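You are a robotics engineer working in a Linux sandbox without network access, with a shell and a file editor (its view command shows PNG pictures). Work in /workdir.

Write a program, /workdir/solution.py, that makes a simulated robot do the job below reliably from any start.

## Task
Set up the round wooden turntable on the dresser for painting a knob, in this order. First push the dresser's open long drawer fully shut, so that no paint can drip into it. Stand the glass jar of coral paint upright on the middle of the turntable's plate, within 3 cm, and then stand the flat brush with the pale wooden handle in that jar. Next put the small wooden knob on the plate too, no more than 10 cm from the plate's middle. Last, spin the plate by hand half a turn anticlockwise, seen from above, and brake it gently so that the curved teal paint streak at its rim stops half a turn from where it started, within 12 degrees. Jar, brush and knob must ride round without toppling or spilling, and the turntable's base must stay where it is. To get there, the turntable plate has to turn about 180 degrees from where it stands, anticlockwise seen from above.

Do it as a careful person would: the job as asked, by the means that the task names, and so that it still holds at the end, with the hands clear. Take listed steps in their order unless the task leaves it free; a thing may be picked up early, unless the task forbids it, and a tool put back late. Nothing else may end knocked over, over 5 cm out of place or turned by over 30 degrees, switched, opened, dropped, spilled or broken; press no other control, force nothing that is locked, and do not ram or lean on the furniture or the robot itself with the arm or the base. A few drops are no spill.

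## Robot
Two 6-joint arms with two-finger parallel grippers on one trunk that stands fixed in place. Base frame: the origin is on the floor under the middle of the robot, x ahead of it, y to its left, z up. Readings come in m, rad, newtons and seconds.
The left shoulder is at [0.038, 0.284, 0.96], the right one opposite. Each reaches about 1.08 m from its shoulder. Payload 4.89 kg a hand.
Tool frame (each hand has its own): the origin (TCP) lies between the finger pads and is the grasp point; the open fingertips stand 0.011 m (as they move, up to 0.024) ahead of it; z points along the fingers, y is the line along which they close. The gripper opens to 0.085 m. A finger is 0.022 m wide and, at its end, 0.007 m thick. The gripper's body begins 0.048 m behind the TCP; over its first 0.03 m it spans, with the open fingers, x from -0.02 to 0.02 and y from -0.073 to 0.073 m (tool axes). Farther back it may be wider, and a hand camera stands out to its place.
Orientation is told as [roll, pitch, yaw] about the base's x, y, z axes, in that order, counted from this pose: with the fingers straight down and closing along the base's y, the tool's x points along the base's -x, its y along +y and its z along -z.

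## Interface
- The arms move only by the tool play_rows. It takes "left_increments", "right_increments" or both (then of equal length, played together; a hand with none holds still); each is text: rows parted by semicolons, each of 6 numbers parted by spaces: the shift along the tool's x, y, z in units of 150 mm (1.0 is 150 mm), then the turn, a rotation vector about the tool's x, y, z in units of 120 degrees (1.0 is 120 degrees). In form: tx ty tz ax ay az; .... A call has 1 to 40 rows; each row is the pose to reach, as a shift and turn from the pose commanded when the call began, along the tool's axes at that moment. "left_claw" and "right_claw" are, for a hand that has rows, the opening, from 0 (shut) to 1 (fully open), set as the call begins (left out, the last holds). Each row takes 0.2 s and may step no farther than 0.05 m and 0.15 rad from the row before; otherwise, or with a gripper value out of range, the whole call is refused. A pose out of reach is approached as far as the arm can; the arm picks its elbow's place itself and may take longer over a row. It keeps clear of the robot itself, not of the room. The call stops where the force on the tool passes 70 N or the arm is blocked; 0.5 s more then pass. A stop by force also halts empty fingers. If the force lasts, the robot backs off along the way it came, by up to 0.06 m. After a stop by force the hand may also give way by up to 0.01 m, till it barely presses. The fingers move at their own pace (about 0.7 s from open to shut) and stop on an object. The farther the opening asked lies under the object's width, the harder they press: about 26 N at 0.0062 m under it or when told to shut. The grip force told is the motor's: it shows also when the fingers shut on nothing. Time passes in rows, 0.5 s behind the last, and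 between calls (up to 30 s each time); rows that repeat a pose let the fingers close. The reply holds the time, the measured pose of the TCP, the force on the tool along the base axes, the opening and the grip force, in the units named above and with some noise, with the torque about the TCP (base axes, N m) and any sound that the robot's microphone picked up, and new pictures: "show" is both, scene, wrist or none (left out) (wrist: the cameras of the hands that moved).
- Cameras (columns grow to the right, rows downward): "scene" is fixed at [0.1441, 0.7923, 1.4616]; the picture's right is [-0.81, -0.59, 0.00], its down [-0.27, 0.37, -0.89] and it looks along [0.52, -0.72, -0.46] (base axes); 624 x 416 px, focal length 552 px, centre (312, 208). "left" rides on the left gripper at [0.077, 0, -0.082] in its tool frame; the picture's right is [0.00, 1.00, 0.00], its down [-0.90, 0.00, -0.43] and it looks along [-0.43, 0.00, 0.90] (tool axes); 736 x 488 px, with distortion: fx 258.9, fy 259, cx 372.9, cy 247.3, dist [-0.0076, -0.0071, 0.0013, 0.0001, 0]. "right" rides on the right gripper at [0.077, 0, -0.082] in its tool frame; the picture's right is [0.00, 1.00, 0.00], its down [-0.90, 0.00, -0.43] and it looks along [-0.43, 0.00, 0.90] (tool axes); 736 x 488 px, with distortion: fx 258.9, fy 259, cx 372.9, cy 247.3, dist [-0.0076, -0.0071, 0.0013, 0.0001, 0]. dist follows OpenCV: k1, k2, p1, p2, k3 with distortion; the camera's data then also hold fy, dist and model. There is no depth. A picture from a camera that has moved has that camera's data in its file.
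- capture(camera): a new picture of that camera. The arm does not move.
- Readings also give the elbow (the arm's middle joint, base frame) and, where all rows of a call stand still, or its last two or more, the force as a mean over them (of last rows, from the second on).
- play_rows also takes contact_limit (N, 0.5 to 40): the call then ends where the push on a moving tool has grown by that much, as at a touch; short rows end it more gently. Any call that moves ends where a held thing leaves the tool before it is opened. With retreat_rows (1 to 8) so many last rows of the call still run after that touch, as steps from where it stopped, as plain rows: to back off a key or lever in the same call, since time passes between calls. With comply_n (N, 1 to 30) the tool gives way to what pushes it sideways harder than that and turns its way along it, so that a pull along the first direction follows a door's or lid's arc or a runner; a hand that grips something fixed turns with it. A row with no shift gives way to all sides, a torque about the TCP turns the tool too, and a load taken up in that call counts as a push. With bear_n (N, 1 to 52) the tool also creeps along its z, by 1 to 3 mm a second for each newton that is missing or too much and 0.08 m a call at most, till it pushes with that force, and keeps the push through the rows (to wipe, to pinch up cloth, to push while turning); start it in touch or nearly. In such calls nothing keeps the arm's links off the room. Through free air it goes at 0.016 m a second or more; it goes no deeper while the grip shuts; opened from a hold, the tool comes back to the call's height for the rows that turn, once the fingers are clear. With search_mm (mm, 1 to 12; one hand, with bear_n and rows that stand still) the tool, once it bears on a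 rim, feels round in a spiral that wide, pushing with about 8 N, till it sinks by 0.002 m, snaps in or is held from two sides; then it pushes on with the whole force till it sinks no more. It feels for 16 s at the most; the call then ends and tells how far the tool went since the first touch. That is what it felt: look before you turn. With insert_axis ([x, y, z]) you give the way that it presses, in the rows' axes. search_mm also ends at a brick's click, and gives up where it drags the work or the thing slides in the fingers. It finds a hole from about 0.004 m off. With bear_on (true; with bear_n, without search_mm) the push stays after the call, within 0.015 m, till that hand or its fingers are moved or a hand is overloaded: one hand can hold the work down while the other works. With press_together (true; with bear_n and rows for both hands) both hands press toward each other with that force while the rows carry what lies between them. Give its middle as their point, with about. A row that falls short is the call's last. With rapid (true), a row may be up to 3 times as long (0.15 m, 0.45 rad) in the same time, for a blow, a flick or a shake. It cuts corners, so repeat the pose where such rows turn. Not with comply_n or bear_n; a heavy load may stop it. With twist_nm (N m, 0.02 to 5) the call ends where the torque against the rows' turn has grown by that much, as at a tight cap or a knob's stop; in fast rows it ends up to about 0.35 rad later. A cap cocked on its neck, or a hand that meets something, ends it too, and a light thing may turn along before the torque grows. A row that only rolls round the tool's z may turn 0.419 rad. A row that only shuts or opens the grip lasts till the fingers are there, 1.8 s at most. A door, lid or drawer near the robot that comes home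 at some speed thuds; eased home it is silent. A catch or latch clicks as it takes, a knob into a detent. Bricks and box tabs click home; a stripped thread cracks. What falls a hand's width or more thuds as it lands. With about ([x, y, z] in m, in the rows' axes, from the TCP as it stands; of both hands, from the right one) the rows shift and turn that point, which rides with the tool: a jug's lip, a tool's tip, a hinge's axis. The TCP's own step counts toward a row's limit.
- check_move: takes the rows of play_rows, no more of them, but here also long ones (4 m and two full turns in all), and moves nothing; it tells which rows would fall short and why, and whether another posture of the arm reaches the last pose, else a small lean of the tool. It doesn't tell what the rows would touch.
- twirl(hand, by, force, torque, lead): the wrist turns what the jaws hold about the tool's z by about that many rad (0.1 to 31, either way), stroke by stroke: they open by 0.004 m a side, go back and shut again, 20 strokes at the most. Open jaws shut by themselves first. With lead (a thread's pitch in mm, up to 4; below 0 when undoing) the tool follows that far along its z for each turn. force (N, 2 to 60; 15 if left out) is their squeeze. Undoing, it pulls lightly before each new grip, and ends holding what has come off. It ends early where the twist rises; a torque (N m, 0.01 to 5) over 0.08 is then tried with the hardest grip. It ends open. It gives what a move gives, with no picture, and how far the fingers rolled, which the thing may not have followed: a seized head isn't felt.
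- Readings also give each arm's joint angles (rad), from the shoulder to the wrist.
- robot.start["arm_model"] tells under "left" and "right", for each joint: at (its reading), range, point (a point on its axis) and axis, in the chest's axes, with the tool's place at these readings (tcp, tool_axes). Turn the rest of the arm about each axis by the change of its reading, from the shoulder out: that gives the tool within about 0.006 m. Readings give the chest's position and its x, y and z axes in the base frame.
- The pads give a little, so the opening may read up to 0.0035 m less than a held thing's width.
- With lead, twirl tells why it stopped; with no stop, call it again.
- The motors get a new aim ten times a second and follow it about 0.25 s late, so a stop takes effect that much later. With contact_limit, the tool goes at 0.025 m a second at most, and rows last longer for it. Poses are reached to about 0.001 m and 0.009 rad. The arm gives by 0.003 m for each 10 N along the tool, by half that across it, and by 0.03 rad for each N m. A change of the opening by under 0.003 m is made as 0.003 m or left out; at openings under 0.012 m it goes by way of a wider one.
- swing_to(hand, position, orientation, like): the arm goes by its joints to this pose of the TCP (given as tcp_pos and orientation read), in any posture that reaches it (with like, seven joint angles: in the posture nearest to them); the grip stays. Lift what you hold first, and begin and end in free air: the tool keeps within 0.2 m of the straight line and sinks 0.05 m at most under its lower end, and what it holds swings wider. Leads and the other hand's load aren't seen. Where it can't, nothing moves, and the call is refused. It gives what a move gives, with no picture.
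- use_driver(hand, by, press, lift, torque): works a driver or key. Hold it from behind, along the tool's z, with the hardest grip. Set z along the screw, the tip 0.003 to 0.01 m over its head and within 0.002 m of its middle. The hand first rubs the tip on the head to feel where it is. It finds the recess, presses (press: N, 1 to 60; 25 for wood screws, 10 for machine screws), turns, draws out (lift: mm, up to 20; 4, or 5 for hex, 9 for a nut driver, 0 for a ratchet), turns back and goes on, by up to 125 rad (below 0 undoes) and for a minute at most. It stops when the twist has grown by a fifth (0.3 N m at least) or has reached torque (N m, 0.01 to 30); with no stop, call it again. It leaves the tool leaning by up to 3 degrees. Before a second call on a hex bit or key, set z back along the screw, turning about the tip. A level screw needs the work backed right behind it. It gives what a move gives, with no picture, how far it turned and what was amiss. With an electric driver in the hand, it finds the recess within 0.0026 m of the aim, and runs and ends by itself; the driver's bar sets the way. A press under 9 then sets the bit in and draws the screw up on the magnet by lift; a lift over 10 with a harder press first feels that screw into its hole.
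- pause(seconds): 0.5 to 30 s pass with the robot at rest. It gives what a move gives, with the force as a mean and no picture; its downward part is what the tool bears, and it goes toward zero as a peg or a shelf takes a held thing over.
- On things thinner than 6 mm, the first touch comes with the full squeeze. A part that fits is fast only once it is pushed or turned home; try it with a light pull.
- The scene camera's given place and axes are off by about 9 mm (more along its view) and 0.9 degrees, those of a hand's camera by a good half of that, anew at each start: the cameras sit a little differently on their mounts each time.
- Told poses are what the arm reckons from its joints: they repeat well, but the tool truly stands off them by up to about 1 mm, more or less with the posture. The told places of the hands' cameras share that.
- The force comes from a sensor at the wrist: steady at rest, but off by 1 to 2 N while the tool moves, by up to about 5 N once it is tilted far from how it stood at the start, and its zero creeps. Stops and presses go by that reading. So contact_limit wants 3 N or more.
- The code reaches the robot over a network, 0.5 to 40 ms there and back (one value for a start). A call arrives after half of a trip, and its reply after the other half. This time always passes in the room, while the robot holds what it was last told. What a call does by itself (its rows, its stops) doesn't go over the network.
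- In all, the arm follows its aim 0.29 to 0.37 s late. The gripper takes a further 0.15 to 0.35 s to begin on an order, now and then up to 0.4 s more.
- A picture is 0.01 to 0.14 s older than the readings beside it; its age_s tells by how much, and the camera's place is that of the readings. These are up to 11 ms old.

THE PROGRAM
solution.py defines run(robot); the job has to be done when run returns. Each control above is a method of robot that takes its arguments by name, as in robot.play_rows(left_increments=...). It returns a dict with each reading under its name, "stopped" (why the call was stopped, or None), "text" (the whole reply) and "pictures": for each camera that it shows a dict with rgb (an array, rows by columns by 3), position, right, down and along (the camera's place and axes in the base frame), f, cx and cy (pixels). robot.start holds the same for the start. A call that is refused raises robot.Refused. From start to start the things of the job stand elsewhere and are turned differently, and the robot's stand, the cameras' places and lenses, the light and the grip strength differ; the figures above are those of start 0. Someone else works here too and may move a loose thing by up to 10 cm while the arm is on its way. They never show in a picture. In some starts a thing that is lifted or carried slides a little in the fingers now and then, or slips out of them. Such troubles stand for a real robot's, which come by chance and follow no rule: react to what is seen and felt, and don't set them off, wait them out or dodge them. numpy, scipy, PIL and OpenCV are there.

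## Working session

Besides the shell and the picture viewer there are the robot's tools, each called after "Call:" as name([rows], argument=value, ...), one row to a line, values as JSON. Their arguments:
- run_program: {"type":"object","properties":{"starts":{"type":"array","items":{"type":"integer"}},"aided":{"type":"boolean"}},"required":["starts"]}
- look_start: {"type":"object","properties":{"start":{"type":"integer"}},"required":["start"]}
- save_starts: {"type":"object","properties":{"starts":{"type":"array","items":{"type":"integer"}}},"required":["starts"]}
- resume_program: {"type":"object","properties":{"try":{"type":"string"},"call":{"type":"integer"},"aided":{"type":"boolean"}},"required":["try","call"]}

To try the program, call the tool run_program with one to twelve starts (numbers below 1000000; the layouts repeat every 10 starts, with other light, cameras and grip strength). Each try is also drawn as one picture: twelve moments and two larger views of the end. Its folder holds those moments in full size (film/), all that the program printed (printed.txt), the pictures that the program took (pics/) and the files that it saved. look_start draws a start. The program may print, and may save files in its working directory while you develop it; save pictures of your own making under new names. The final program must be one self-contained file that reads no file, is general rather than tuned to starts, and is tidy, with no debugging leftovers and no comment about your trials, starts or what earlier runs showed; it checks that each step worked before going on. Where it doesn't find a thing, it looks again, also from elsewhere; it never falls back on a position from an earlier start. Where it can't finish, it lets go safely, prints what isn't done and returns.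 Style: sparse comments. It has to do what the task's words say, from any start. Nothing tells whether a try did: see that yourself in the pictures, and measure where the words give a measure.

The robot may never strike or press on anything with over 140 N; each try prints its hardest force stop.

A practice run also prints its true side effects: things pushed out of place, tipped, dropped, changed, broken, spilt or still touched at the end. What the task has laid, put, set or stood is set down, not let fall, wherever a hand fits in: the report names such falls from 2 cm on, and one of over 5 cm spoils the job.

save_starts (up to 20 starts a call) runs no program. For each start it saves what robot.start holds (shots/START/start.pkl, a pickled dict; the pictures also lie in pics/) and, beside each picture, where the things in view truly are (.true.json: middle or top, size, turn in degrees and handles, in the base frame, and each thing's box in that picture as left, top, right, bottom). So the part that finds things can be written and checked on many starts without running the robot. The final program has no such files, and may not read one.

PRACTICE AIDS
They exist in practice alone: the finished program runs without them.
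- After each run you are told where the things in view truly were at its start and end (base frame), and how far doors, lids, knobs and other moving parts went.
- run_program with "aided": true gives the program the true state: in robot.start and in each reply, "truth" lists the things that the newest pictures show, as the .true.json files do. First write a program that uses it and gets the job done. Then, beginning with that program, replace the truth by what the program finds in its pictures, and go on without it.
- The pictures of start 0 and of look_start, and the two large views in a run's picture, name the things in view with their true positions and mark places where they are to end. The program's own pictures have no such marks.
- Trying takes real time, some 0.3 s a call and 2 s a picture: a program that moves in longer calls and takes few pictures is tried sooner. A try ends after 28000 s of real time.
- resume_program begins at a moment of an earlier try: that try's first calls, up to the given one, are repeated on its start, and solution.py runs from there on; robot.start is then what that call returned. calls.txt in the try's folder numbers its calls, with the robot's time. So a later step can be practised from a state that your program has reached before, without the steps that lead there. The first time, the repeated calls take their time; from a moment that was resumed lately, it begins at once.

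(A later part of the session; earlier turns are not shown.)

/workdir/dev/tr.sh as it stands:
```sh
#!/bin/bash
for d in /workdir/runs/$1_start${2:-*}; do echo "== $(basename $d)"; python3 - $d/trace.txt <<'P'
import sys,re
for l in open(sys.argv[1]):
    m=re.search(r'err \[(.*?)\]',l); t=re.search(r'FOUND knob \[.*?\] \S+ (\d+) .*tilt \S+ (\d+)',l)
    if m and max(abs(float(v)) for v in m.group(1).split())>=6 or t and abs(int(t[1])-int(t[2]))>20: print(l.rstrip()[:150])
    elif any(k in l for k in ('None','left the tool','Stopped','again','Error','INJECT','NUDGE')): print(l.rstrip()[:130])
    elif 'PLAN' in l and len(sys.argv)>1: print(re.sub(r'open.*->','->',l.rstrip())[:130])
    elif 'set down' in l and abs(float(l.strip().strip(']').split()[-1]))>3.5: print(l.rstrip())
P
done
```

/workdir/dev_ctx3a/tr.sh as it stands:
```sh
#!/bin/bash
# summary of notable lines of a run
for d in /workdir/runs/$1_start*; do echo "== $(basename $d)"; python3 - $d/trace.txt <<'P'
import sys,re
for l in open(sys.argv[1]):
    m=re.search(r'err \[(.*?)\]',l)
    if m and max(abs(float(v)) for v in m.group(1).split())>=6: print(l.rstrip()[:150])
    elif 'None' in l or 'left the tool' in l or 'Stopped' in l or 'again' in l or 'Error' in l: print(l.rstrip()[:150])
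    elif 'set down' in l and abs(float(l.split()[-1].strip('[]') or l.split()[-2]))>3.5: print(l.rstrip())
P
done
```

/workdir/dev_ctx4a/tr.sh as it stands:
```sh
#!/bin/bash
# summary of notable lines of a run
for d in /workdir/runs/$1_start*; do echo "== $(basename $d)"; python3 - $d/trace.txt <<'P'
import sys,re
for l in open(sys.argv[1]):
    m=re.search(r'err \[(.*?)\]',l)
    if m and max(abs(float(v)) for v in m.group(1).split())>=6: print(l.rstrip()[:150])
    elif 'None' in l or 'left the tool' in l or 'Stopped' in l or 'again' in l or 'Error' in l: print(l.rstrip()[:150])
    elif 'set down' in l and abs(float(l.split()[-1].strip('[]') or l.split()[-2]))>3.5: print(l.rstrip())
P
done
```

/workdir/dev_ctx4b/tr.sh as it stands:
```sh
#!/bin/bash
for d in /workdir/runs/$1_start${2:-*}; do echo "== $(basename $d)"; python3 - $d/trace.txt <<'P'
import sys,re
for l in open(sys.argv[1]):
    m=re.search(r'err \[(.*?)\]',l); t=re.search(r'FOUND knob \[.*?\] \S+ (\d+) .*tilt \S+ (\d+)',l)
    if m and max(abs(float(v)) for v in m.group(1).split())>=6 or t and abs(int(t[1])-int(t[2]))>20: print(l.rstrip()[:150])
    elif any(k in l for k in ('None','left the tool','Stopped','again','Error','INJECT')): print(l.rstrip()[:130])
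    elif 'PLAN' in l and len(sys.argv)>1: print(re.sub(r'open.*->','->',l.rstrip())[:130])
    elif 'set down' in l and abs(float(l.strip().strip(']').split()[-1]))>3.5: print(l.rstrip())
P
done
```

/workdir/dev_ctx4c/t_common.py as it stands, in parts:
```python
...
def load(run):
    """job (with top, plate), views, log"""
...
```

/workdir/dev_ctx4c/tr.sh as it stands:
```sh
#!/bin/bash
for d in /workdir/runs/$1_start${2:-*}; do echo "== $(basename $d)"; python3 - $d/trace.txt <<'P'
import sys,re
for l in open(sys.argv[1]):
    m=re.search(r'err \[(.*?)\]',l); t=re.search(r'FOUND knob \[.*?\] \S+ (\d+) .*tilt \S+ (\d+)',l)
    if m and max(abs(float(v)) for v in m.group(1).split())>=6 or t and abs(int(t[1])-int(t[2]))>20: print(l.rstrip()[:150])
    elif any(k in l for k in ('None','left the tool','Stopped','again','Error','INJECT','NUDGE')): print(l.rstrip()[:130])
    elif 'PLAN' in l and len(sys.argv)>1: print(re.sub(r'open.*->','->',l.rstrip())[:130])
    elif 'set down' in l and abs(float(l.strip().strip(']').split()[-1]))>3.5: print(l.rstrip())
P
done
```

Call:
run_program(starts=[100,101,102,103,104,105,106,107,108,109])

```text
start 100: the program ran to its end; ended at 222 s after 122 calls; force stops 0; side effects: none; picture: runs/014_start100/film.png
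truly, at the start (base frame, m): middle dresser drawer middle [0.688, 0.0, 0.544], slid to 0.1 (shut 0.0, open 0.3); mixing jar middle [1.026, 0.295, 0.948], turned 147.0 degrees; turntable top [0.71, 0.0, 0.941], turned -90.0 degrees; flat brush middle [0.97, -0.151, 0.913], turned -37.0 degrees; wooden knob middle [0.769, 0.457, 0.92], turned -159.0 degrees; turntable plate middle [0.71, 0.0, 0.933], turned to -0.0 degrees (shut 0.0, open 360.0)
truly, at the end (base frame, m): middle dresser drawer middle [0.788, 0.0, 0.544], slid to -0.0 (shut 0.0, open 0.3); mixing jar middle [0.712, -0.002, 0.984], turned -64.0 degrees; turntable top [0.71, 0.0, 0.941], turned 90.0 degrees; flat brush middle [0.679, -0.016, 1.034], turned 22.0 degrees; wooden knob middle [0.778, -0.044, 0.956], turned -15.0 degrees; turntable plate middle [0.71, 0.0, 0.933], turned to 179.5 degrees (shut 0.0, open 360.0)
truly, parts that move: middle dresser drawer slides from 0 (shut) to 300 (open) mm: 100 at the start, -0 to 100 on the way, -0 at the end; turntable plate turns from 0 (shut) to 360 (open) degrees: -0 at the start, -0 to 179.6 on the way, 179.5 at the end; left top drawer pull turns from 0 (shut) to 100 (open) degrees: 0 at the start, 0 to 0 on the way, 0 at the end; right top drawer pull turns from 0 (shut) to 100 (open) degrees: 0 at the start, 0 to 0 on the way, 0 at the end; left top dresser drawer slides from 0 (shut) to 300 (open) mm: 0 at the start, 0 to 0 on the way, 0 at the end; right top dresser drawer slides from 0 (shut) to 300 (open) mm: 0 at the start, 0 to 0 on the way, 0 at the end; right middle drawer pull turns from 0 (shut) to 100 (open) degrees: 0 at the start, 0 to 0 on the way, 0 at the end; left middle drawer pull turns from 0 (shut) to 100 (open) degrees: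 0 at the start, 0 to 0 on the way, 0 at the end

start 101: the program ran to its end; ended at 264 s after 144 calls; force stops 0; side effects: none; picture: runs/014_start101/film.png
truly, at the start (base frame, m): middle dresser drawer middle [0.688, -0.05, 0.544], slid to 0.1 (shut 0.0, open 0.3); mixing jar middle [0.947, 0.307, 0.948], turned 175.0 degrees; turntable top [0.71, -0.05, 0.941], turned -90.0 degrees; flat brush middle [0.902, -0.049, 0.913], turned -71.0 degrees; wooden knob middle [0.887, 0.108, 0.92], turned -32.0 degrees; turntable plate middle [0.71, -0.05, 0.933], turned to -0.0 degrees (shut 0.0, open 360.0)
truly, at the end (base frame, m): middle dresser drawer middle [0.788, -0.05, 0.544], slid to -0.0 (shut 0.0, open 0.3); mixing jar middle [0.709, -0.051, 0.984], turned -34.0 degrees; turntable top [0.71, -0.05, 0.941], turned 90.0 degrees; flat brush middle [0.673, -0.045, 1.034], turned -9.0 degrees; wooden knob middle [0.773, -0.098, 0.956], turned 132.0 degrees; turntable plate middle [0.71, -0.05, 0.933], turned to 179.5 degrees (shut 0.0, open 360.0)
truly, parts that move: middle dresser drawer slides from 0 (shut) to 300 (open) mm: 100 at the start, -0 to 100 on the way, -0 at the end; turntable plate turns from 0 (shut) to 360 (open) degrees: -0 at the start, -0.1 to 179.5 on the way, 179.5 at the end; left top drawer pull turns from 0 (shut) to 100 (open) degrees: 0 at the start, 0 to 0 on the way, 0 at the end; right top drawer pull turns from 0 (shut) to 100 (open) degrees: 0 at the start, 0 to 0 on the way, 0 at the end; left top dresser drawer slides from 0 (shut) to 300 (open) mm: 0 at the start, 0 to 0 on the way, 0 at the end; right top dresser drawer slides from 0 (shut) to 300 (open) mm: 0 at the start, 0 to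 0 on the way, 0 at the end; left middle drawer pull turns from 0 (shut) to 100 (open) degrees: 0 at the start, 0 to 0 on the way, 0 at the end; right middle drawer pull turns from 0 (shut) to 100 (open) degrees: 0 at the start, 0 to 0 on the way, 0 at the end

start 102: the program ran to its end; ended at 229 s after 126 calls; force stops 0; side effects: none; picture: runs/014_start102/film.png
truly, at the start (base frame, m): middle dresser drawer middle [0.738, 0.0, 0.544], slid to 0.1 (shut 0.0, open 0.3); mixing jar middle [0.871, 0.457, 0.948], turned -95.0 degrees; turntable top [0.76, 0.0, 0.941], turned -90.0 degrees; flat brush middle [0.87, -0.179, 0.913], turned -16.0 degrees; wooden knob middle [0.684, 0.327, 0.92], turned -23.0 degrees; turntable plate middle [0.76, 0.0, 0.933], turned to -0.0 degrees (shut 0.0, open 360.0)
truly, at the end (base frame, m): middle dresser drawer middle [0.838, 0.0, 0.544], slid to -0.0 (shut 0.0, open 0.3); mixing jar middle [0.759, -0.002, 0.984], turned 51.0 degrees; turntable top [0.76, 0.0, 0.941], turned 91.0 degrees; flat brush middle [0.73, -0.023, 1.034], turned 35.0 degrees; wooden knob middle [0.828, -0.04, 0.956], turned 135.0 degrees; turntable plate middle [0.76, 0.0, 0.933], turned to 181.0 degrees (shut 0.0, open 360.0)
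truly, parts that move: middle dresser drawer slides from 0 (shut) to 300 (open) mm: 100 at the start, -0 to 100 on the way, -0 at the end; turntable plate turns from 0 (shut) to 360 (open) degrees: -0 at the start, -0.1 to 181 on the way, 181 at the end; left top drawer pull turns from 0 (shut) to 100 (open) degrees: 0 at the start, 0 to 0 on the way, 0 at the end; right top drawer pull turns from 0 (shut) to 100 (open) degrees: 0 at the start, 0 to 0 on the way, 0 at the end; left top dresser drawer slides from 0 (shut) to 300 (open) mm: 0 at the start, 0 to 0 on the way, 0 at the end; right top dresser drawer slides from 0 (shut) to 300 (open) mm: 0 at the start, 0 to 0 on the way, 0 at the end; right middle drawer pull turns from 0 (shut) to 100 (open) degrees: 0 at the start, 0 to 0.1 on the way, 0 at the end; left middle drawer pull turns from 0 (shut) to 100 (open) degrees: 0 at the start, 0 to 0 on the way, 0 at the end

start 103: the program ran to its end; ended at 222 s after 122 calls; force stops 0; side effects: none; picture: runs/014_start103/film.png
truly, at the start (base frame, m): middle dresser drawer middle [0.738, 0.0, 0.544], slid to 0.1 (shut 0.0, open 0.3); mixing jar middle [0.833, 0.479, 0.948], turned 74.0 degrees; turntable top [0.76, 0.0, 0.941], turned -90.0 degrees; flat brush middle [0.812, -0.23, 0.913], turned 0.0 degrees; wooden knob middle [0.755, 0.226, 0.92], turned 65.0 degrees; turntable plate middle [0.76, 0.0, 0.933], turned to -0.0 degrees (shut 0.0, open 360.0)
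truly, at the end (base frame, m): middle dresser drawer middle [0.838, 0.0, 0.544], slid to -0.0 (shut 0.0, open 0.3); mixing jar middle [0.758, -0.001, 0.984], turned -140.0 degrees; turntable top [0.76, 0.0, 0.941], turned 91.0 degrees; flat brush middle [0.729, -0.023, 1.034], turned 38.0 degrees; wooden knob middle [0.828, -0.039, 0.956], turned -129.0 degrees; turntable plate middle [0.76, 0.0, 0.933], turned to 181.3 degrees (shut 0.0, open 360.0)
truly, parts that move: middle dresser drawer slides from 0 (shut) to 300 (open) mm: 100 at the start, -0 to 100 on the way, -0 at the end; turntable plate turns from 0 (shut) to 360 (open) degrees: -0 at the start, -0.1 to 181.4 on the way, 181.3 at the end; right top drawer pull turns from 0 (shut) to 100 (open) degrees: 0 at the start, 0 to 0 on the way, 0 at the end; left top drawer pull turns from 0 (shut) to 100 (open) degrees: 0 at the start, 0 to 0 on the way, 0 at the end; right top dresser drawer slides from 0 (shut) to 300 (open) mm: 0 at the start, 0 to 0 on the way, 0 at the end; left top dresser drawer slides from 0 (shut) to 300 (open) mm: 0 at the start, 0 to 0 on the way, 0 at the end; right middle drawer pull turns from 0 (shut) to 100 (open) degrees: 0 at the start, 0 to 0 on the way, 0 at the end; left middle drawer pull turns from 0 (shut) to 100 (open) degrees: 0 at the start, 0 to 0 on the way, 0 at the end

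start 104: the program ran to its end; ended at 220 s after 122 calls; force stops 0; side effects: none; picture: runs/014_start104/film.png
truly, at the start (base frame, m): middle dresser drawer middle [0.688, 0.05, 0.544], slid to 0.1 (shut 0.0, open 0.3); mixing jar middle [0.674, 0.35, 0.948], turned 131.0 degrees; turntable top [0.71, 0.05, 0.941], turned -90.0 degrees; flat brush middle [0.713, -0.146, 0.913], turned 0.0 degrees; wooden knob middle [0.745, 0.509, 0.92], turned -63.0 degrees; turntable plate middle [0.71, 0.05, 0.933], turned to -0.0 degrees (shut 0.0, open 360.0)
truly, at the end (base frame, m): middle dresser drawer middle [0.788, 0.05, 0.544], slid to -0.0 (shut 0.0, open 0.3); mixing jar middle [0.709, 0.05, 0.984], turned -74.0 degrees; turntable top [0.71, 0.05, 0.941], turned 90.0 degrees; flat brush middle [0.68, 0.072, 1.035], turned -36.0 degrees; wooden knob middle [0.779, 0.009, 0.956], turned 78.0 degrees; turntable plate middle [0.71, 0.05, 0.933], turned to 179.7 degrees (shut 0.0, open 360.0)
truly, parts that move: middle dresser drawer slides from 0 (shut) to 300 (open) mm: 100 at the start, -0 to 100 on the way, -0 at the end; turntable plate turns from 0 (shut) to 360 (open) degrees: -0 at the start, -0 to 179.7 on the way, 179.7 at the end; right top drawer pull turns from 0 (shut) to 100 (open) degrees: 0 at the start, 0 to 0 on the way, 0 at the end; left top drawer pull turns from 0 (shut) to 100 (open) degrees: 0 at the start, 0 to 0 on the way, 0 at the end; right top dresser drawer slides from 0 (shut) to 300 (open) mm: 0 at the start, 0 to 0 on the way, 0 at the end; left top dresser drawer slides from 0 (shut) to 300 (open) mm: 0 at the start, 0 to 0 on the way, 0 at the end; right middle drawer pull turns from 0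 (shut) to 100 (open) degrees: 0 at the start, 0 to 0 on the way, 0 at the end

start 105: the program ran to its end; ended at 258 s after 137 calls; force stops 0; side effects: none; picture: runs/014_start105/film.png
truly, at the start (base frame, m): middle dresser drawer middle [0.738, 0.0, 0.544], slid to 0.1 (shut 0.0, open 0.3); mixing jar middle [1.046, 0.356, 0.948], turned 51.0 degrees; turntable top [0.76, 0.0, 0.941], turned -90.0 degrees; flat brush middle [0.998, -0.147, 0.913], turned 163.0 degrees; wooden knob middle [0.764, 0.272, 0.92], turned 82.0 degrees; turntable plate middle [0.76, 0.0, 0.933], turned to -0.0 degrees (shut 0.0, open 360.0)
truly, at the end (base frame, m): middle dresser drawer middle [0.838, 0.0, 0.544], slid to -0.0 (shut 0.0, open 0.3); mixing jar middle [0.762, -0.002, 0.984], turned -161.0 degrees; turntable top [0.76, 0.0, 0.941], turned 89.0 degrees; flat brush middle [0.725, -0.003, 1.034], turned 1.0 degrees; wooden knob middle [0.826, -0.043, 0.956], turned -119.0 degrees; turntable plate middle [0.76, 0.0, 0.933], turned to 179.3 degrees (shut 0.0, open 360.0)
truly, parts that move: middle dresser drawer slides from 0 (shut) to 300 (open) mm: 100 at the start, -0 to 100 on the way, -0 at the end; turntable plate turns from 0 (shut) to 360 (open) degrees: -0 at the start, -0 to 179.3 on the way, 179.3 at the end; left top drawer pull turns from 0 (shut) to 100 (open) degrees: 0 at the start, 0 to 0 on the way, 0 at the end; right top drawer pull turns from 0 (shut) to 100 (open) degrees: 0 at the start, 0 to 0 on the way, 0 at the end; left top dresser drawer slides from 0 (shut) to 300 (open) mm: 0 at the start, 0 to 0 on the way, 0 at the end; right top dresser drawer slides from 0 (shut) to 300 (open) mm: 0 at the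 start, 0 to 0 on the way, 0 at the end; left middle drawer pull turns from 0 (shut) to 100 (open) degrees: 0 at the start, 0 to 0 on the way, 0 at the end; right middle drawer pull turns from 0 (shut) to 100 (open) degrees: 0 at the start, 0 to 0 on the way, 0 at the end

start 106: the program ran to its end; ended at 236 s after 134 calls; force stops 0; side effects: none; picture: runs/014_start106/film.png
truly, at the start (base frame, m): middle dresser drawer middle [0.638, 0.0, 0.544], slid to 0.1 (shut 0.0, open 0.3); mixing jar middle [0.803, 0.405, 0.948], turned 0.0 degrees; turntable top [0.66, 0.0, 0.941], turned -90.0 degrees; flat brush middle [0.836, -0.059, 0.913], turned -99.0 degrees; wooden knob middle [0.783, 0.316, 0.92], turned 74.0 degrees; turntable plate middle [0.66, 0.0, 0.933], turned to -0.0 degrees (shut 0.0, open 360.0); cotton rag middle [0.766, -0.361, 0.916], its own corners [[0.784, -0.351, 0.907], [0.872, -0.413, 0.906], [0.732, -0.476, 0.933], [0.66, -0.272, 0.908]], 52% lying open
truly, at the end (base frame, m): middle dresser drawer middle [0.738, 0.0, 0.544], slid to -0.0 (shut 0.0, open 0.3); mixing jar middle [0.66, 0.0, 0.984], turned 144.0 degrees; turntable top [0.66, 0.0, 0.941], turned 90.0 degrees; flat brush middle [0.631, -0.023, 1.034], turned 39.0 degrees; wooden knob middle [0.726, -0.046, 0.956], turned -133.0 degrees; turntable plate middle [0.66, 0.0, 0.933], turned to 179.5 degrees (shut 0.0, open 360.0)
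truly, parts that move: middle dresser drawer slides from 0 (shut) to 300 (open) mm: 100 at the start, -0 to 100 on the way, -0 at the end; turntable plate turns from 0 (shut) to 360 (open) degrees: -0 at the start, -0.2 to 179.6 on the way, 179.5 at the end; left top drawer pull turns from 0 (shut) to 100 (open) degrees: 0 at the start, 0 to 0 on the way, 0 at the end; right top drawer pull turns from 0 (shut) to 100 (open) degrees: 0 at the start, 0 to 0 on the way, 0 at the end; left top dresser drawer slides from 0 (shut) to 300 (open) mm: 0 at the start, 0 to 0 on the way, 0 at the end; right top dresser drawer slides from 0 (shut) to 300 (open) mm: 0 at the start, 0 to 0 on the way, 0 at the end; right middle drawer pull turns from 0 (shut) to 100 (open) degrees: 0 at the start, 0 to 0 on the way, 0 at the end; left middle drawer pull turns from 0 (shut) to 100 (open) degrees: 0 at the start, 0 to 0 on the way, 0 at the end

start 107: the program ran to its end; ended at 219 s after 122 calls; force stops 0; side effects: none; picture: runs/014_start107/film.png
truly, at the start (base frame, m): middle dresser drawer middle [0.638, 0.0, 0.544], slid to 0.1 (shut 0.0, open 0.3); mixing jar middle [0.973, 0.345, 0.948], turned 10.0 degrees; turntable top [0.66, 0.0, 0.941], turned -90.0 degrees; flat brush middle [0.825, -0.138, 0.913], turned 94.0 degrees; wooden knob middle [0.895, 0.436, 0.92], turned -37.0 degrees; turntable plate middle [0.66, 0.0, 0.933], turned to -0.0 degrees (shut 0.0, open 360.0); cotton rag middle [0.766, -0.361, 0.916], its own corners [[0.784, -0.351, 0.907], [0.872, -0.413, 0.906], [0.732, -0.476, 0.933], [0.66, -0.272, 0.908]], 52% lying open; right top drawer pull middle [0.553, -0.22, 0.759], turned to 0.0 degrees (shut 0.0, open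 100.0)
truly, at the end (base frame, m): middle dresser drawer middle [0.738, 0.0, 0.544], slid to -0.0 (shut 0.0, open 0.3); mixing jar middle [0.66, -0.001, 0.984], turned 155.0 degrees; turntable top [0.66, 0.0, 0.941], turned 88.0 degrees; flat brush middle [0.624, -0.006, 1.034], turned 8.0 degrees; wooden knob middle [0.723, -0.048, 0.956], turned 105.0 degrees; turntable plate middle [0.66, 0.0, 0.933], turned to 178.4 degrees (shut 0.0, open 360.0)
truly, parts that move: middle dresser drawer slides from 0 (shut) to 300 (open) mm: 100 at the start, -0 to 100 on the way, -0 at the end; turntable plate turns from 0 (shut) to 360 (open) degrees: -0 at the start, -0 to 178.7 on the way, 178.4 at the end; right top drawer pull turns from 0 (shut) to 100 (open) degrees: 0 at the start, 0 to 0 on the way, 0 at the end; left top drawer pull turns from 0 (shut) to 100 (open) degrees: 0 at the start, 0 to 0 on the way, 0 at the end; right top dresser drawer slides from 0 (shut) to 300 (open) mm: 0 at the start, 0 to 0 on the way, 0 at the end; left top dresser drawer slides from 0 (shut) to 300 (open) mm: 0 at the start, 0 to 0 on the way, 0 at the end; right middle drawer pull turns from 0 (shut) to 100 (open) degrees: 0 at the start, 0 to 0 on the way, 0 at the end

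start 108: the program ran to its end; ended at 235 s after 135 calls; force stops 0; side effects: none; picture: runs/014_start108/film.png
truly, at the start (base frame, m): middle dresser drawer middle [0.638, 0.0, 0.544], slid to 0.1 (shut 0.0, open 0.3); mixing jar middle [0.705, 0.398, 0.948], turned 122.0 degrees; turntable top [0.66, 0.0, 0.941], turned -90.0 degrees; flat brush middle [0.721, -0.185, 0.913], turned 174.0 degrees; wooden knob middle [0.61, 0.43, 0.92], turned 19.0 degrees; turntable plate middle [0.66, 0.0, 0.933], turned to -0.0 degrees (shut 0.0, open 360.0)
truly, at the end (base frame, m): middle dresser drawer middle [0.738, 0.0, 0.544], slid to -0.0 (shut 0.0, open 0.3); mixing jar middle [0.659, 0.0, 0.984], turned -93.0 degrees; turntable top [0.66, 0.0, 0.941], turned 89.0 degrees; flat brush middle [0.622, -0.005, 1.034], turned 8.0 degrees; wooden knob middle [0.724, -0.048, 0.956], turned 162.0 degrees; turntable plate middle [0.66, 0.0, 0.933], turned to 178.6 degrees (shut 0.0, open 360.0)
truly, parts that move: middle dresser drawer slides from 0 (shut) to 300 (open) mm: 100 at the start, -0 to 100 on the way, -0 at the end; turntable plate turns from 0 (shut) to 360 (open) degrees: -0 at the start, -0.1 to 178.9 on the way, 178.6 at the end; right top drawer pull turns from 0 (shut) to 100 (open) degrees: 0 at the start, 0 to 0 on the way, 0 at the end; left top drawer pull turns from 0 (shut) to 100 (open) degrees: 0 at the start, 0 to 0 on the way, 0 at the end; right top dresser drawer slides from 0 (shut) to 300 (open) mm: 0 at the start, 0 to 0 on the way, 0 at the end; left top dresser drawer slides from 0 (shut) to 300 (open) mm: 0 at the start, 0 to 0 on the way, 0 at the end; right middle drawer pull turns from 0 (shut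) to 100 (open) degrees: 0 at the start, 0 to 0 on the way, 0 at the end; left middle drawer pull turns from 0 (shut) to 100 (open) degrees: 0 at the start, 0 to 0 on the way, 0 at the end

start 109: the program ran to its end; ended at 229 s after 105 calls; force stops 0; side effects: none; picture: runs/014_start109/film.png
truly, at the start (base frame, m): middle dresser drawer middle [0.688, 0.0, 0.544], slid to 0.1 (shut 0.0, open 0.3); mixing jar middle [0.805, 0.236, 0.948], turned -132.0 degrees; turntable top [0.71, 0.0, 0.941], turned -90.0 degrees; flat brush middle [0.768, -0.227, 0.913], turned -9.0 degrees; wooden knob middle [0.643, 0.463, 0.92], turned 59.0 degrees; turntable plate middle [0.71, 0.0, 0.933], turned to -0.0 degrees (shut 0.0, open 360.0)
truly, at the end (base frame, m): middle dresser drawer middle [0.788, 0.0, 0.544], slid to -0.0 (shut 0.0, open 0.3); mixing jar middle [0.712, 0.0, 0.984], turned -150.0 degrees; turntable top [0.71, 0.0, 0.941], turned -90.0 degrees; flat brush middle [0.765, -0.262, 0.913], turned 15.0 degrees; wooden knob middle [0.643, 0.463, 0.92], turned 59.0 degrees; turntable plate middle [0.71, 0.0, 0.933], turned to -0.3 degrees (shut 0.0, open 360.0)
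truly, parts that move: middle dresser drawer slides from 0 (shut) to 300 (open) mm: 100 at the start, -0 to 100 on the way, -0 at the end; turntable plate turns from 0 (shut) to 360 (open) degrees: -0 at the start, -0.3 to -0 on the way, -0.3 at the end; left top drawer pull turns from 0 (shut) to 100 (open) degrees: 0 at the start, 0 to 0 on the way, 0 at the end; right top drawer pull turns from 0 (shut) to 100 (open) degrees: 0 at the start, 0 to 0 on the way, 0 at the end; left top dresser drawer slides from 0 (shut) to 300 (open) mm: 0 at the start, 0 to 0 on the way, 0 at the end; right top dresser drawer slides from 0 (shut) to 300 (open) mm: 0 at the start, 0 to 0 on the way, 0 at the end; right middle drawer pull turns from 0 (shut) to 100 (open) degrees: 0 at the start, 0 to 0 on the way, 0 at the end; right bottom drawer pull turns from 0 (shut) to 100 (open) degrees: 0 at the start, 0 to 0 on the way, 0 at the end
Trying again: the brush slipped out of the fingers.
Trying again: the brush is out of reach.
Trying again: the brush is out of reach.
Trying again: the brush is out of reach.
Trying again: the brush is out of reach.
Stopped: the brush can't be got to its place. Not done: stand the brush in the jar; put the knob on the plate; spin the plate half a turn; see that jar, brush and knob still stand.
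```

```bash
cd /workdir; dev/tr.sh 014 | cut -c1-140; sed -n '/Done: stand the jar/,$p' runs/014_start109/trace.txt | cut -c1-170 | head -70
```

```text
== 014_start100
  PLAN jar left cost 1.31 grip 1.07 tilt 30 yaw 3 -> tilt 30 yaw -23 [0.709 0.    0.941] axis z 1.00 [2, 1, 2]
  PLAN brush right cost 0.81 grip 0.47 tilt 23 yaw -36 -> tilt 36 yaw 23 [0.736 0.014 1.042] axis z 0.52 [1, 49]
  PLAN knob left cost 0.43 grip 0.00 tilt 20 yaw 13 -> tilt 20 yaw -23 [0.644 0.042 0.941] axis z 1.00 [2, 1, 2]
== 014_start101
  PLAN jar left cost 0.53 grip 0.33 tilt 10 yaw 3 -> tilt 10 yaw -26 [ 0.71  -0.049  0.941] axis z 1.00 [2, 1, 2]
  set down jar [0.     0.     4.0988]
  PLAN brush None
  PLAN brush left cost 3.96 grip 3.37 tilt 33 yaw -71 -> tilt 33 yaw -60 [0.974 0.15  0.913] axis z 1.00 [2, 1, 2]
  PLAN brush left cost 0.63 grip 0.26 tilt 23 yaw -60 -> tilt 36 yaw -11 [ 0.741 -0.055  1.042] axis z 0.52 [1, 43]
  PLAN knob left cost 0.30 grip 0.00 tilt 20 yaw -11 -> tilt 20 yaw -26 [ 0.647 -0.004  0.941] axis z 1.00 [2, 1, 2]
== 014_start102
  PLAN jar left cost 0.57 grip 0.33 tilt 10 yaw 12 -> tilt 10 yaw -21 [0.761 0.001 0.94 ] axis z 1.00 [2, 1, 2]
  PLAN brush right cost 2.08 grip 1.45 tilt 0 yaw 0 -> tilt 59 yaw 36 [0.784 0.02  1.041] axis z 0.52 [2, 56]
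  set down brush [ 0.      0.     -3.8025]
  PLAN knob left cost 0.33 grip 0.00 tilt 20 yaw 2 -> tilt 20 yaw -21 [0.694 0.041 0.94 ] axis z 1.00 [2, 1, 2]
  FOUND knob None None
== 014_start103
  PLAN jar left cost 0.58 grip 0.33 tilt 10 yaw 14 -> tilt 10 yaw -21 [ 0.76 -0.    0.94] axis z 1.00 [2, 1, 2]
  PLAN brush right cost 1.32 grip 0.81 tilt 12 yaw 1 -> tilt 47 yaw 36 [0.787 0.018 1.042] axis z 0.52 [1, 60]
  FOUND brush None None
  PLAN knob left cost 0.32 grip 0.06 tilt 20 yaw -6 -> tilt 20 yaw -21 [0.693 0.04  0.94 ] axis z 1.00 [2, 1, 2]
== 014_start104
  PLAN jar left cost 0.51 grip 0.33 tilt 10 yaw 4 -> tilt 10 yaw -20 [0.71  0.05  0.941] axis z 1.00 [2, 1, 2]
  PLAN brush left cost 1.62 grip 1.19 tilt 12 yaw 0 -> tilt 47 yaw -35 [0.736 0.032 1.042] axis z 0.52 [1, 52]
  PLAN knob left cost 0.41 grip 0.00 tilt 20 yaw 18 -> tilt 20 yaw -20 [0.642 0.089 0.941] axis z 1.00 [2, 1, 2]
== 014_start105
  PLAN jar left cost 1.24 grip 1.00 tilt 30 yaw 6 -> tilt 30 yaw -21 [0.76  0.    0.941] axis z 1.00 [2, 1, 2]
  PLAN brush None
  PLAN brush right cost 3.00 grip 1.04 tilt 42 yaw -18 -> tilt 42 yaw -100 [ 0.7   -0.312  0.913] axis z 1.00 [1, 38]
  PLAN brush right cost 0.42 grip 0.14 tilt 12 yaw 80 -> tilt 47 yaw 6 [0.789 0.004 1.042] axis z 0.52 [1, 29]
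  PLAN knob left cost 0.31 grip 0.00 tilt 20 yaw -2 -> tilt 20 yaw -21 [0.693 0.04  0.941] axis z 1.00 [2, 1, 2]
== 014_start106
  PLAN jar left cost 0.57 grip 0.33 tilt 10 yaw 9 -> tilt 10 yaw -25 [ 0.66  -0.     0.941] axis z 1.00 [2, 1, 2]
  PLAN brush None
  PLAN brush right cost 2.68 grip 2.28 tilt 23 yaw 81 -> tilt 23 yaw 100 [ 0.871 -0.165  0.913] axis z 1.00 [2, 1, 2]
  PLAN brush right cost 0.31 grip 0.04 tilt 12 yaw -80 -> tilt 47 yaw 40 [0.684 0.019 1.042] axis z 0.52 [1, 29]
  FOUND brush None None
  PLAN knob left cost 0.33 grip 0.00 tilt 20 yaw 2 -> tilt 20 yaw -25 [0.596 0.044 0.941] axis z 1.00 [2, 1, 2]
== 014_start107
  PLAN jar left cost 0.80 grip 0.53 tilt 10 yaw 5 -> tilt 10 yaw -25 [ 0.659 -0.001  0.94 ] axis z 1.00 [2, 1, 2]
  PLAN brush right cost 0.32 grip 0.04 tilt 12 yaw 94 -> tilt 47 yaw 10 [0.69  0.005 1.041] axis z 0.52 [2, 37]
  PLAN knob left cost 0.39 grip 0.00 tilt 20 yaw 11 -> tilt 20 yaw -25 [0.595 0.044 0.94 ] axis z 1.00 [2, 1, 2]
== 014_start108
  PLAN jar left cost 0.57 grip 0.33 tilt 10 yaw 8 -> tilt 10 yaw -25 [0.66  0.001 0.939] axis z 1.00 [2, 1, 2]
  PLAN brush right cost 0.31 grip 0.04 tilt 12 yaw 173 -> tilt 47 yaw 10 [0.693 0.005 1.04 ] axis z 0.52 [2, 26]
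  PLAN knob left cost 0.41 grip 0.00 tilt 20 yaw 11 -> tilt 20 yaw -25 [0.596 0.046 0.939] axis z 1.00 [2, 1, 2]
  FOUND knob None None
  FOUND knob None None
== 014_start109
  PLAN jar left cost 0.47 grip 0.33 tilt 10 yaw -4 -> tilt 10 yaw -23 [0.71  0.001 0.942] axis z 1.00 [2, 1, 2]
  PLAN brush left cost 0.83 grip 0.38 tilt 12 yaw -8 -> tilt 47 yaw -38 [ 0.735 -0.018  1.043] axis z 0.52 [1, 52]
     . l 103.0 [ 0.7374 -0.2016  1.0199] [ 0.3  0.1 -0.7] 0.0 stopped in row 16 (left hand): the held thing left the tool; the com
Trying again: the brush slipped out of the fingers.
  PLAN brush None
  PLAN brush right cost 4.39 grip 3.85 tilt 42 yaw 14 -> tilt 42 yaw 0 [ 0.74  -0.22   0.914] axis z 1.00 [2, 1, 2]
  FOUND brush None None
  PLAN brush None
  PLAN brush right cost 4.70 grip 4.07 tilt 42 yaw 15 -> tilt 42 yaw 20 [ 0.71  -0.22   0.914] axis z 1.00 [2, 1, 2]
  PLAN brush None
  PLAN brush None
Trying again: the brush is out of reach.
  PLAN brush None
  PLAN brush None
Trying again: the brush is out of reach.
  PLAN brush None
  PLAN brush None
Trying again: the brush is out of reach.
  PLAN brush None
  PLAN brush right cost 4.92 grip 4.39 tilt 42 yaw 14 -> tilt 42 yaw 0 [ 0.74  -0.22   0.914] axis z 1.00 [2, 1, 2]
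  FOUND brush None None
  PLAN brush None
  PLAN brush None
Trying again: the brush is out of reach.
  PLAN brush None
  PLAN brush right cost 5.06 grip 4.43 tilt 42 yaw 14 -> tilt 42 yaw 20 [ 0.71  -0.22   0.914] axis z 1.00 [2, 1, 2]
Stopped: the brush can't be got to its place. Not done: stand the brush in the jar; put the knob on the plate; spin the plate half
Done: stand the jar on the plate
  PLAN brush left cost 0.83 grip 0.38 tilt 12 yaw -8 open 0.047 held [-0.048 -0.     0.019] -> tilt 47 yaw -38 [ 0.735 -0.018  1.043] axis z 0.52 [1, 52]
     . r 87.7 [ 0.4405 -0.3795  1.3   ] [ 0.   1.  -0.2] 0.0851  
     . l 90.4 [ 0.6719 -0.216   1.0422] [0.3 0.5 0.1] 0.0472  
    pic 16 left ['fetch', 'pick', 'recheck']
   fit brush [0.9681 0.9349 0.6037 0.8809] [1.0008 1.0008 1.0211 0.9987]
  FOUND brush [ 0.767 -0.228  0.914] -9 0
     . l 92.1 [ 0.7119 -0.2194  0.969 ] [0.3 0.3 0.3] 0.0472  
    pic 17 left ['fetch', 'pick', 'recheck']
   fit brush [0.9585 0.9426 0.4684 0.8473] [0.9991 0.9832 0.9678 1.0025]
  FOUND brush [ 0.769 -0.227  0.914] -9 0
     . l 93.2 [ 0.7133 -0.2195  0.9689] [ 0.4  0.4 -0.3] 0.0472  
     . l 95.7 [ 0.7205 -0.2204  0.9336] [0.4 0.6 0.3] 0.0472  
     . l 97.9 [ 0.7204 -0.2204  0.9337] [0.1 0.4 0.3] 0.0264  
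     . l 99.4 [ 0.7203 -0.2202  0.9786] [ 0.4  0.6 -1.2] 0.0264  
     . l 103.0 [ 0.7374 -0.2016  1.0199] [ 0.3  0.1 -0.7] 0.0 stopped in row 16 (left hand): the held thing left the tool; the commanded  
Trying again: the brush slipped out of the fingers.
     . l 104.5 [ 0.7376 -0.2015  1.0197] [ 0.3  0.1 -0.8] 0.0221  
     . l 106.0 [ 0.7377 -0.2017  1.0695] [ 0.5  0.2 -1.1] 0.0221  
     . l 108.8 [0.6045 0.1172 1.1847] [ 0.7  0.7 -0.5] 0.0851  
    pic 18 left ['tour', 'inspect', 'watch']
     . r 112.3 [ 0.6043 -0.1146  1.1848] [-0.7  0.7  0.1] 0.0851  
    pic 19 right ['tour', 'inspect', 'watch']
   brush in jar 228.0 38.0 [ 0.6813 -0.0645  1.0268] [-0.9669] [0.2662]
   spot brush [ 0.7638 -0.2593  0.9141] 0.77
   fit brush [0.9453 0.9384 0.6664 0.8354] [0.9841 1.001  0.9656 0.9739]
  FOUND brush [ 0.764 -0.26   0.914] 14 0
  PLAN brush None
  PLAN brush right cost 4.39 grip 3.85 tilt 42 yaw 14 open 0.045 held [-0.096  0.     0.019] -> tilt 42 yaw 0 [ 0.74  -0.22   0.914] axis z 1.00 [2, 1, 2]
     . l 122.7 [0.4406 0.3797 1.2994] [ 0.9  0.2 -1.1] 0.0851  
     . r 125.7 [ 0.5678 -0.3035  1.0249] [-0.7  2.1 -0.9] 0.0451  
    pic 20 right ['fetch', 'pick', 'recheck']
   fit brush [0.9903 0.9617 0.094  0.839 ] [1.0001 1.     1.     0.9431]
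  FOUND brush [ 0.763 -0.26   0.914] 14 0
     . r 127.7 [ 0.6403 -0.2894  0.9682] [-1.   1.5 -0.4] 0.0451  
    pic 21 right ['fetch', 'pick', 'recheck']
   fit brush [ 1.0057  0.9156 -0.1281  0.6783] [1.0008 0.9979 0.9999 0.9852]
  FOUND brush None None
     . r 129.3 [ 0.5673 -0.3043  1.0235] [-0.1  1.9 -0.8] 0.0451  
     . l 131.8 [0.6047 0.1166 1.1841] [ 0.4  1.1 -0.3] 0.0851  
    pic 22 left ['tour', 'inspect', 'watch']
     . r 134.1 [ 0.6051 -0.1145  1.1846] [-0.5  0.2 -0.7] 0.0851  
    pic 23 right ['tour', 'inspect', 'watch']
   brush in jar 222.0 38.0 [ 0.6741 -0.0327  1.0383] [-0.964] [0.3401]
   spot brush [ 0.7638 -0.2593  0.9141] 0.753
   fit brush [0.9295 1.0125 0.6318 0.8415] [0.984  0.9618 0.9451 1.0035]
  FOUND brush [ 0.764 -0.26   0.914] 15 0
  PLAN brush None
  PLAN brush right cost 4.70 grip 4.07 tilt 42 yaw 15 open 0.045 held [-0.096 -0.     0.019] -> tilt 42 yaw 20 [ 0.71  -0.22   0.914] axis z 1.00 [2, 1, 2]
     . l 144.2 [0.4404 0.38   1.2993] [ 0.9  0.6 -0.8] 0.0851  
     . r 150.3 [ 0.5673 -0.3045  1.0241] [-0.6  1.5 -0.6] 0.0451  
    pic 24 right ['fetch', 'pick', 'recheck']
   fit brush [0.9701 0.9337 0.6548 0.7938] [1.0002 0.9988 1.     0.9985]
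  FOUND brush [ 0.765 -0.261  0.914] 15 0
  PLAN brush None
  PLAN brush None
Trying again: the brush is out of reach.
     . l 157.1 [0.6051 0.117  1.1839] [ 0.5  0.9 -0.4] 0.0851  
    pic 25 left ['tour', 'inspect', 'watch']
     . r 163.4 [ 0.6056 -0.1147  1.1845] [-0.6  0.6 -0.1] 0.0851  
    pic 26 right ['tour', 'inspect', 'watch']
   brush in jar 228.0 38.0 [ 0.6771 -0.0284  1.0365] [-0.9507] [0.3881]
   spot brush [ 0.7638 -0.2593  0.9141] 0.77
   fit brush [0.9375 0.9739 0.6833 0.8268] [0.9867 0.9714 0.946  1.0054]
  FOUND brush [ 0.765 -0.26   0.914] 15 0
  PLAN brush None
  PLAN brush None
Trying again: the brush is out of reach.
    pic 27 left ['tour', 'inspect', 'watch']
    pic 28 right ['tour', 'inspect', 'watch']
```

View /workdir/runs/014_start109/film.png

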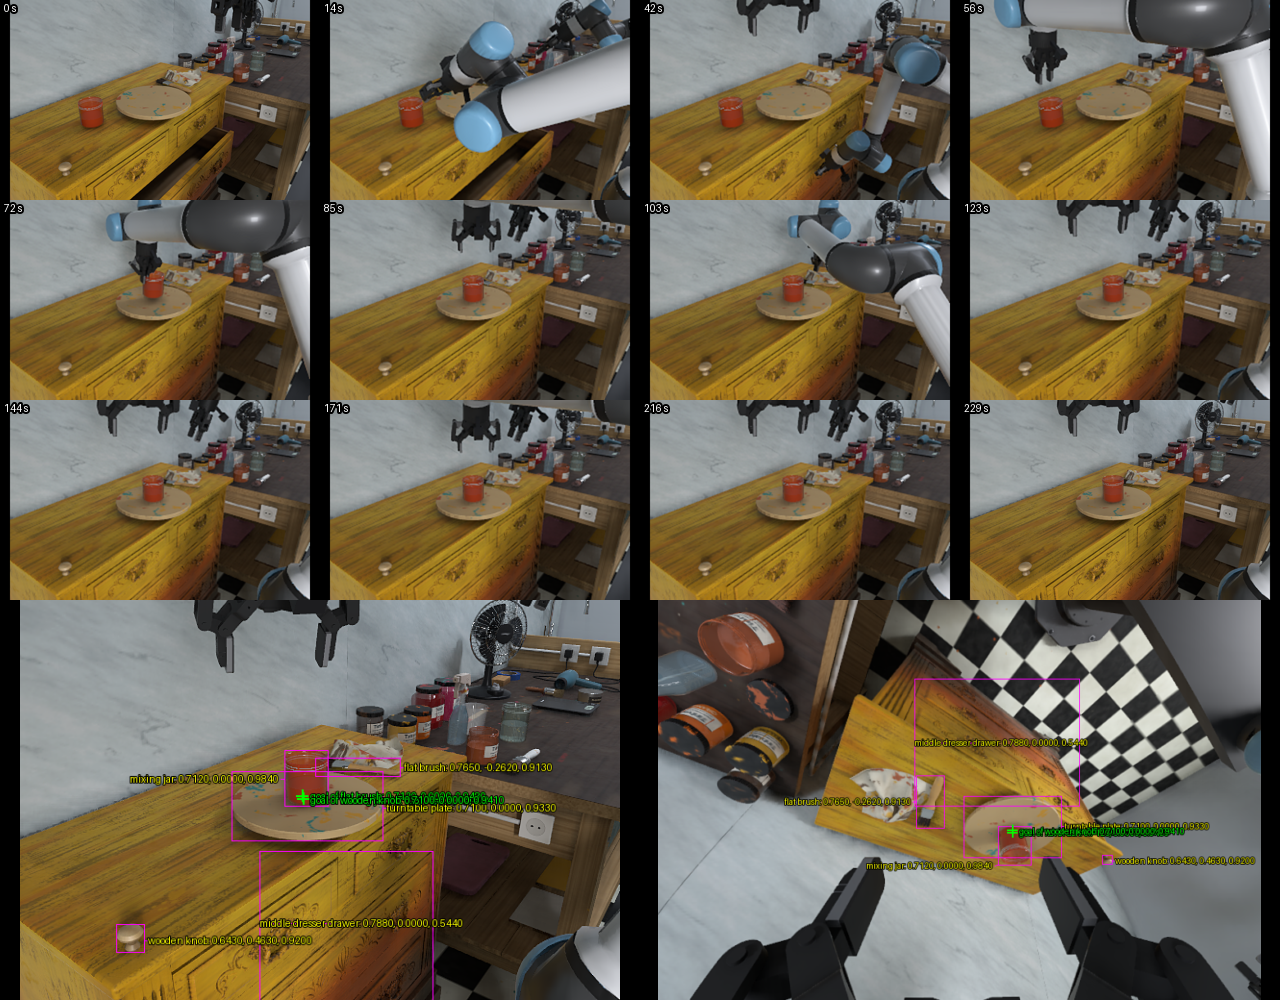

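```bash
cd /workdir/dev; cat t_common.py; cat t10.py | head -40; cat t_mc.py
```

```text
import glob,pickle,time,json,sys,types,os
os.chdir('/tmp'); sys.path.insert(0,'/workdir/dev')
for f in sorted(glob.glob('/workdir/dev/p[1-9]_*.py'))+['/workdir/dev/x_debug.py']: exec(compile(open(f).read(),f,'exec'))
print=_print
from mont import mont
def u8(a): return np.clip(a,0,255).astype(np.uint8)
def load(run):
    """job (with top, plate), views, log"""
    d=f'/workdir/runs/{run}'; L=pickle.load(open(d+'/log.pkl','rb')); c=pickle.load(open(d+'/cal.pkl','rb'))
    i=int(run.split('start')[1]); s=pickle.load(open(f'/workdir/shots/{i%10}/start.pkl','rb')); JOB.clear()
    j=Job(types.SimpleNamespace(start=s))
    if isinstance(c,tuple): j.mounts.update(c[0]); j.z=c[1]+0.0007
    else:
        j.mounts.update(c['mounts']); S=j.scene; S.top=Top(*c['top']); S.plate=c['plate']; S.clutter=c['clutter']; S.marks=c['marks']; j.z=S.top.z
    L=[l for l in L if l['hand']!='scene']
    return j,[View(l['hand'],l['pic'],j.mounts,l['opening']) for l in L],L
def show(v):
    c=classes(v); col={'yellow':(110,110,0),'coral':(255,0,0),'tan':(255,200,200),'grey':(0,160,255),'dark':(120,0,160),'teal':(0,255,0)}
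    return u8(sum(c[k][...,None]*np.array(col[k]) for k in col)*(0.4+0.6*v.clear[...,None]))
def truth(i):
    T={}
    for c in ('left','right','scene'):
        for t in json.load(open(f'/workdir/shots/{i%10}/pics/000_{c}.true.json'))['things']: T[t['name']]=t
    return T
def gray(a,lo=-1,hi=1): return u8(np.dstack([(a-lo)/(hi-lo)*255]*3))
def crop(v,c,half,size=300,shapes=(),image=None):
    c=np.array(c); uv=v.project(c); r=half/np.linalg.norm(c-v.eye)*259; k=size/2/r
    M=np.array([[k,0,size/2-uv[0]*k],[0,k,size/2-uv[1]*k]]); im=cv2.warpAffine(u8(v.rgb if image is None else image),M,(size,size),flags=cv2.INTER_CUBIC)
    for T,shape,col in shapes:
        for p,_ in shape:
            h=cv2.convexHull(v.project(apply(T,p)).astype(np.float32))[:,0]@M[:,:2].T+M[:,2]
            cv2.polylines(im,[np.round(h*8).astype(np.int32)],True,col,1,cv2.LINE_AA,3)
    return im
from t_mc import *
def draw(j,extra=()):
    S=j.scene; im=np.full((420,420,3),255,np.uint8); k=600
    px=lambda p:(int(210-(p[1]-S.plate[1]+.15)*k),int(320-(p[0]-S.plate[0])*k))
    c=apply(S.top.frame,[(0,-S.top.width/2,0),(S.top.depth,-S.top.width/2,0),(S.top.depth,S.top.width/2,0),(0,S.top.width/2,0)])
    cv2.polylines(im,[np.array([px(p) for p in c])],True,(0,160,200),2)
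    cv2.circle(im,px(S.plate),int(.15*k),(0,0,0),1); cv2.circle(im,px(S.plate),int(.11*k),(160,160,160),1)
    for b in S.clutter: cv2.circle(im,px(b),int(b[3]*k),(200,200,200),-1)
    for n,T in S.places.items():
        for i,b in enumerate(carried(T,BALLS[n])): cv2.circle(im,px(b),int(b[3]*k),(0,0,200),-1)
    for T in extra:
        for b in carried(T,BALLS['brush']): cv2.circle(im,px(b),int(b[3]*k),(0,160,0),1)
    return im
if __name__=='__main__':
  ims=[]
  for seed,mode in ((12,'rim'),(15,'rim'),(43,'rim'),(47,'rim'),(96,''),(183,''),(13,''),(12,'')):
    j=world('brush',seed,mode); S=j.scene
    P=[p for p in brush_pushes(S.places['brush']) if all(S.lies_free('brush',T,.01) for T in p[2])]
    q=j.plan_nudge()
    print(seed,len(P),S.lies_free('brush',S.places['brush'],.01),q is not None); ims.append(draw(j,[q[-1]] if q else []))
  cv2.imwrite('/tmp/o.png',np.vstack([np.hstack(ims[:4]),np.hstack(ims[4:])]))
from t_common import *
import multiprocessing as mp
RUN={0:'009_start0',1:'009_start1',2:'009_start2',3:'008_start3',4:'009_start4',5:'009_start5',6:'009_start6',7:'009_start7',8:'009_start8',9:'009_start9'}
def world(name,seed,mode=''):
    rng=np.random.default_rng(seed); i=seed%10
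    j,V,L=load(RUN[i]); S=j.scene; S.places=dict(L[12]['places'])
    if name!='jar': S.places['jar']=pose(p=S.plate)
    if name=='knob': S.places['brush']=leaning_brush(S.plate,deg(rng.uniform(-100,100)),deg(37))
    for h in j.hands: h.aim=h.home
    first=S.places[name]
    while seed>=10:
        if name=='brush':
            p=S.plate+rng.uniform(.19,.30)*heading(deg(rng.uniform(-100,5))); p[2]=S.top.z+.008
            if rng.random()<.25: p+=rng.uniform(.03,.1)*heading(rng.uniform(0,7))
            if 'rim' in mode: p=S.plate+rng.uniform(.14,.2)*heading(deg(rng.uniform(-110,5))); p[2]=S.top.z+.008
            T=pose(turn(Z,rng.uniform(0,2*math.pi)),p)
            if 'plate' in mode: T=propped_brush(S.plate+rng.uniform(.06,.2)*heading(deg(rng.uniform(-110,20))),rng.uniform(0,7),S.plate)
            if 'plate' in mode and T[2,3]<S.top.z+.02: continue
        else:
            p=first[:3,3]+rng.uniform(0,.13)*heading(rng.uniform(0,7)); R=np.eye(3)
            if 'plate' in mode: p=S.plate+rng.uniform(.06,.13)*heading(rng.uniform(0,7))
            if 'way' in mode: p=first[:3,3]+(S.plate-first[:3,3])*(1,1,0)*rng.uniform(0,.7)+rng.uniform(0,.05)*heading(rng.uniform(0,7))
            if 'lie' in mode: R=turn(Z,rng.uniform(0,7))@turn(Y,KNOB_TIPPED)
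            if 'head' in mode: R=turn(Y,math.pi)
            T=resting(name,R,p)
        b=carried(T,BALLS[name])
        rim=(np.linalg.norm(b[:,:2]-S.plate[:2],axis=1)-b[:,3]-PLATE_RADIUS).min()
        if ('plate' in mode or rim>(-.03 if 'rim' in mode else -.007 if name=='brush' else .002)) and (S.top.inset(b[:,:3])-b[:,3]).min()>0.002 and min((f(b[:,:3])-b[:,3]).min() for n,f in S.solids(name,'top','plate','front').items())>.004:
            S.places[name]=T; break
    return j
def one(a):
    name,seed,mode=a
    j=world(*a); S=j.scene; t=time.time(); T=S.places[name]; b=carried(T,BALLS[name])
    s='%d tx %.2f rel %s yaw %d gap %.3f: '%(seed,S.plate[0],(T[:2,3]-S.plate[:2]).round(2),math.degrees(bearing(T[:3,0 if name=='brush' else 2])),(np.linalg.norm(b[:,:2]-S.plate[:2],axis=1)-b[:,3]-PLATE_RADIUS).min())
    out=[]
    for k in range(5):
        for n,targets in enumerate(j.targets(name)):
            p=j.plan(name,targets)
            if p: break
        if not p:
            q=j.plan_nudge() if name=='brush' else None
            if q: out.append('nudge'); S.places[name]=q[-1]; continue
            out.append('NONE'); break
        out.append('%s %.1f'%(['direct','aside','lying'][n],p.cost))
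        if n==0: break
        S.places[name]=p.place if n<2 else knob_pose(spot_under(name,p.place),bearing(p.place[:3,2]),KNOB_TIPPED)
    else: out.append('LOOP')
    return s+' '.join(out)+' %.0fs'%(time.time()-t)
if __name__=='__main__':
    name=sys.argv[1]; seeds=eval(sys.argv[2]); mode=sys.argv[3] if len(sys.argv)>3 else ''
    with mp.Pool(2) as P: R=P.map(one,[(name,s,mode) for s in seeds],1)
    for r in R:
        if 'all' in mode or 'NONE' in r or 'LOOP' in r or 'nudge' in r: print(r)
    print(name,mode,len(R),'direct',sum(': direct' in r for r in R),'none',sum('NONE' in r or 'LOOP' in r for r in R))
```

```bash
cd /workdir; python3 - <<'E'
import pickle,numpy as np
from PIL import Image
L=pickle.load(open('runs/014_start109/log.pkl','rb'))
ims=[L[i]['pic']['rgb'] for i in (19,20,21,24)]
Image.fromarray(np.vstack([np.hstack(ims[:2]),np.hstack(ims[2:])])).save('/tmp/v.png')
E
```

```text
(no output)
```

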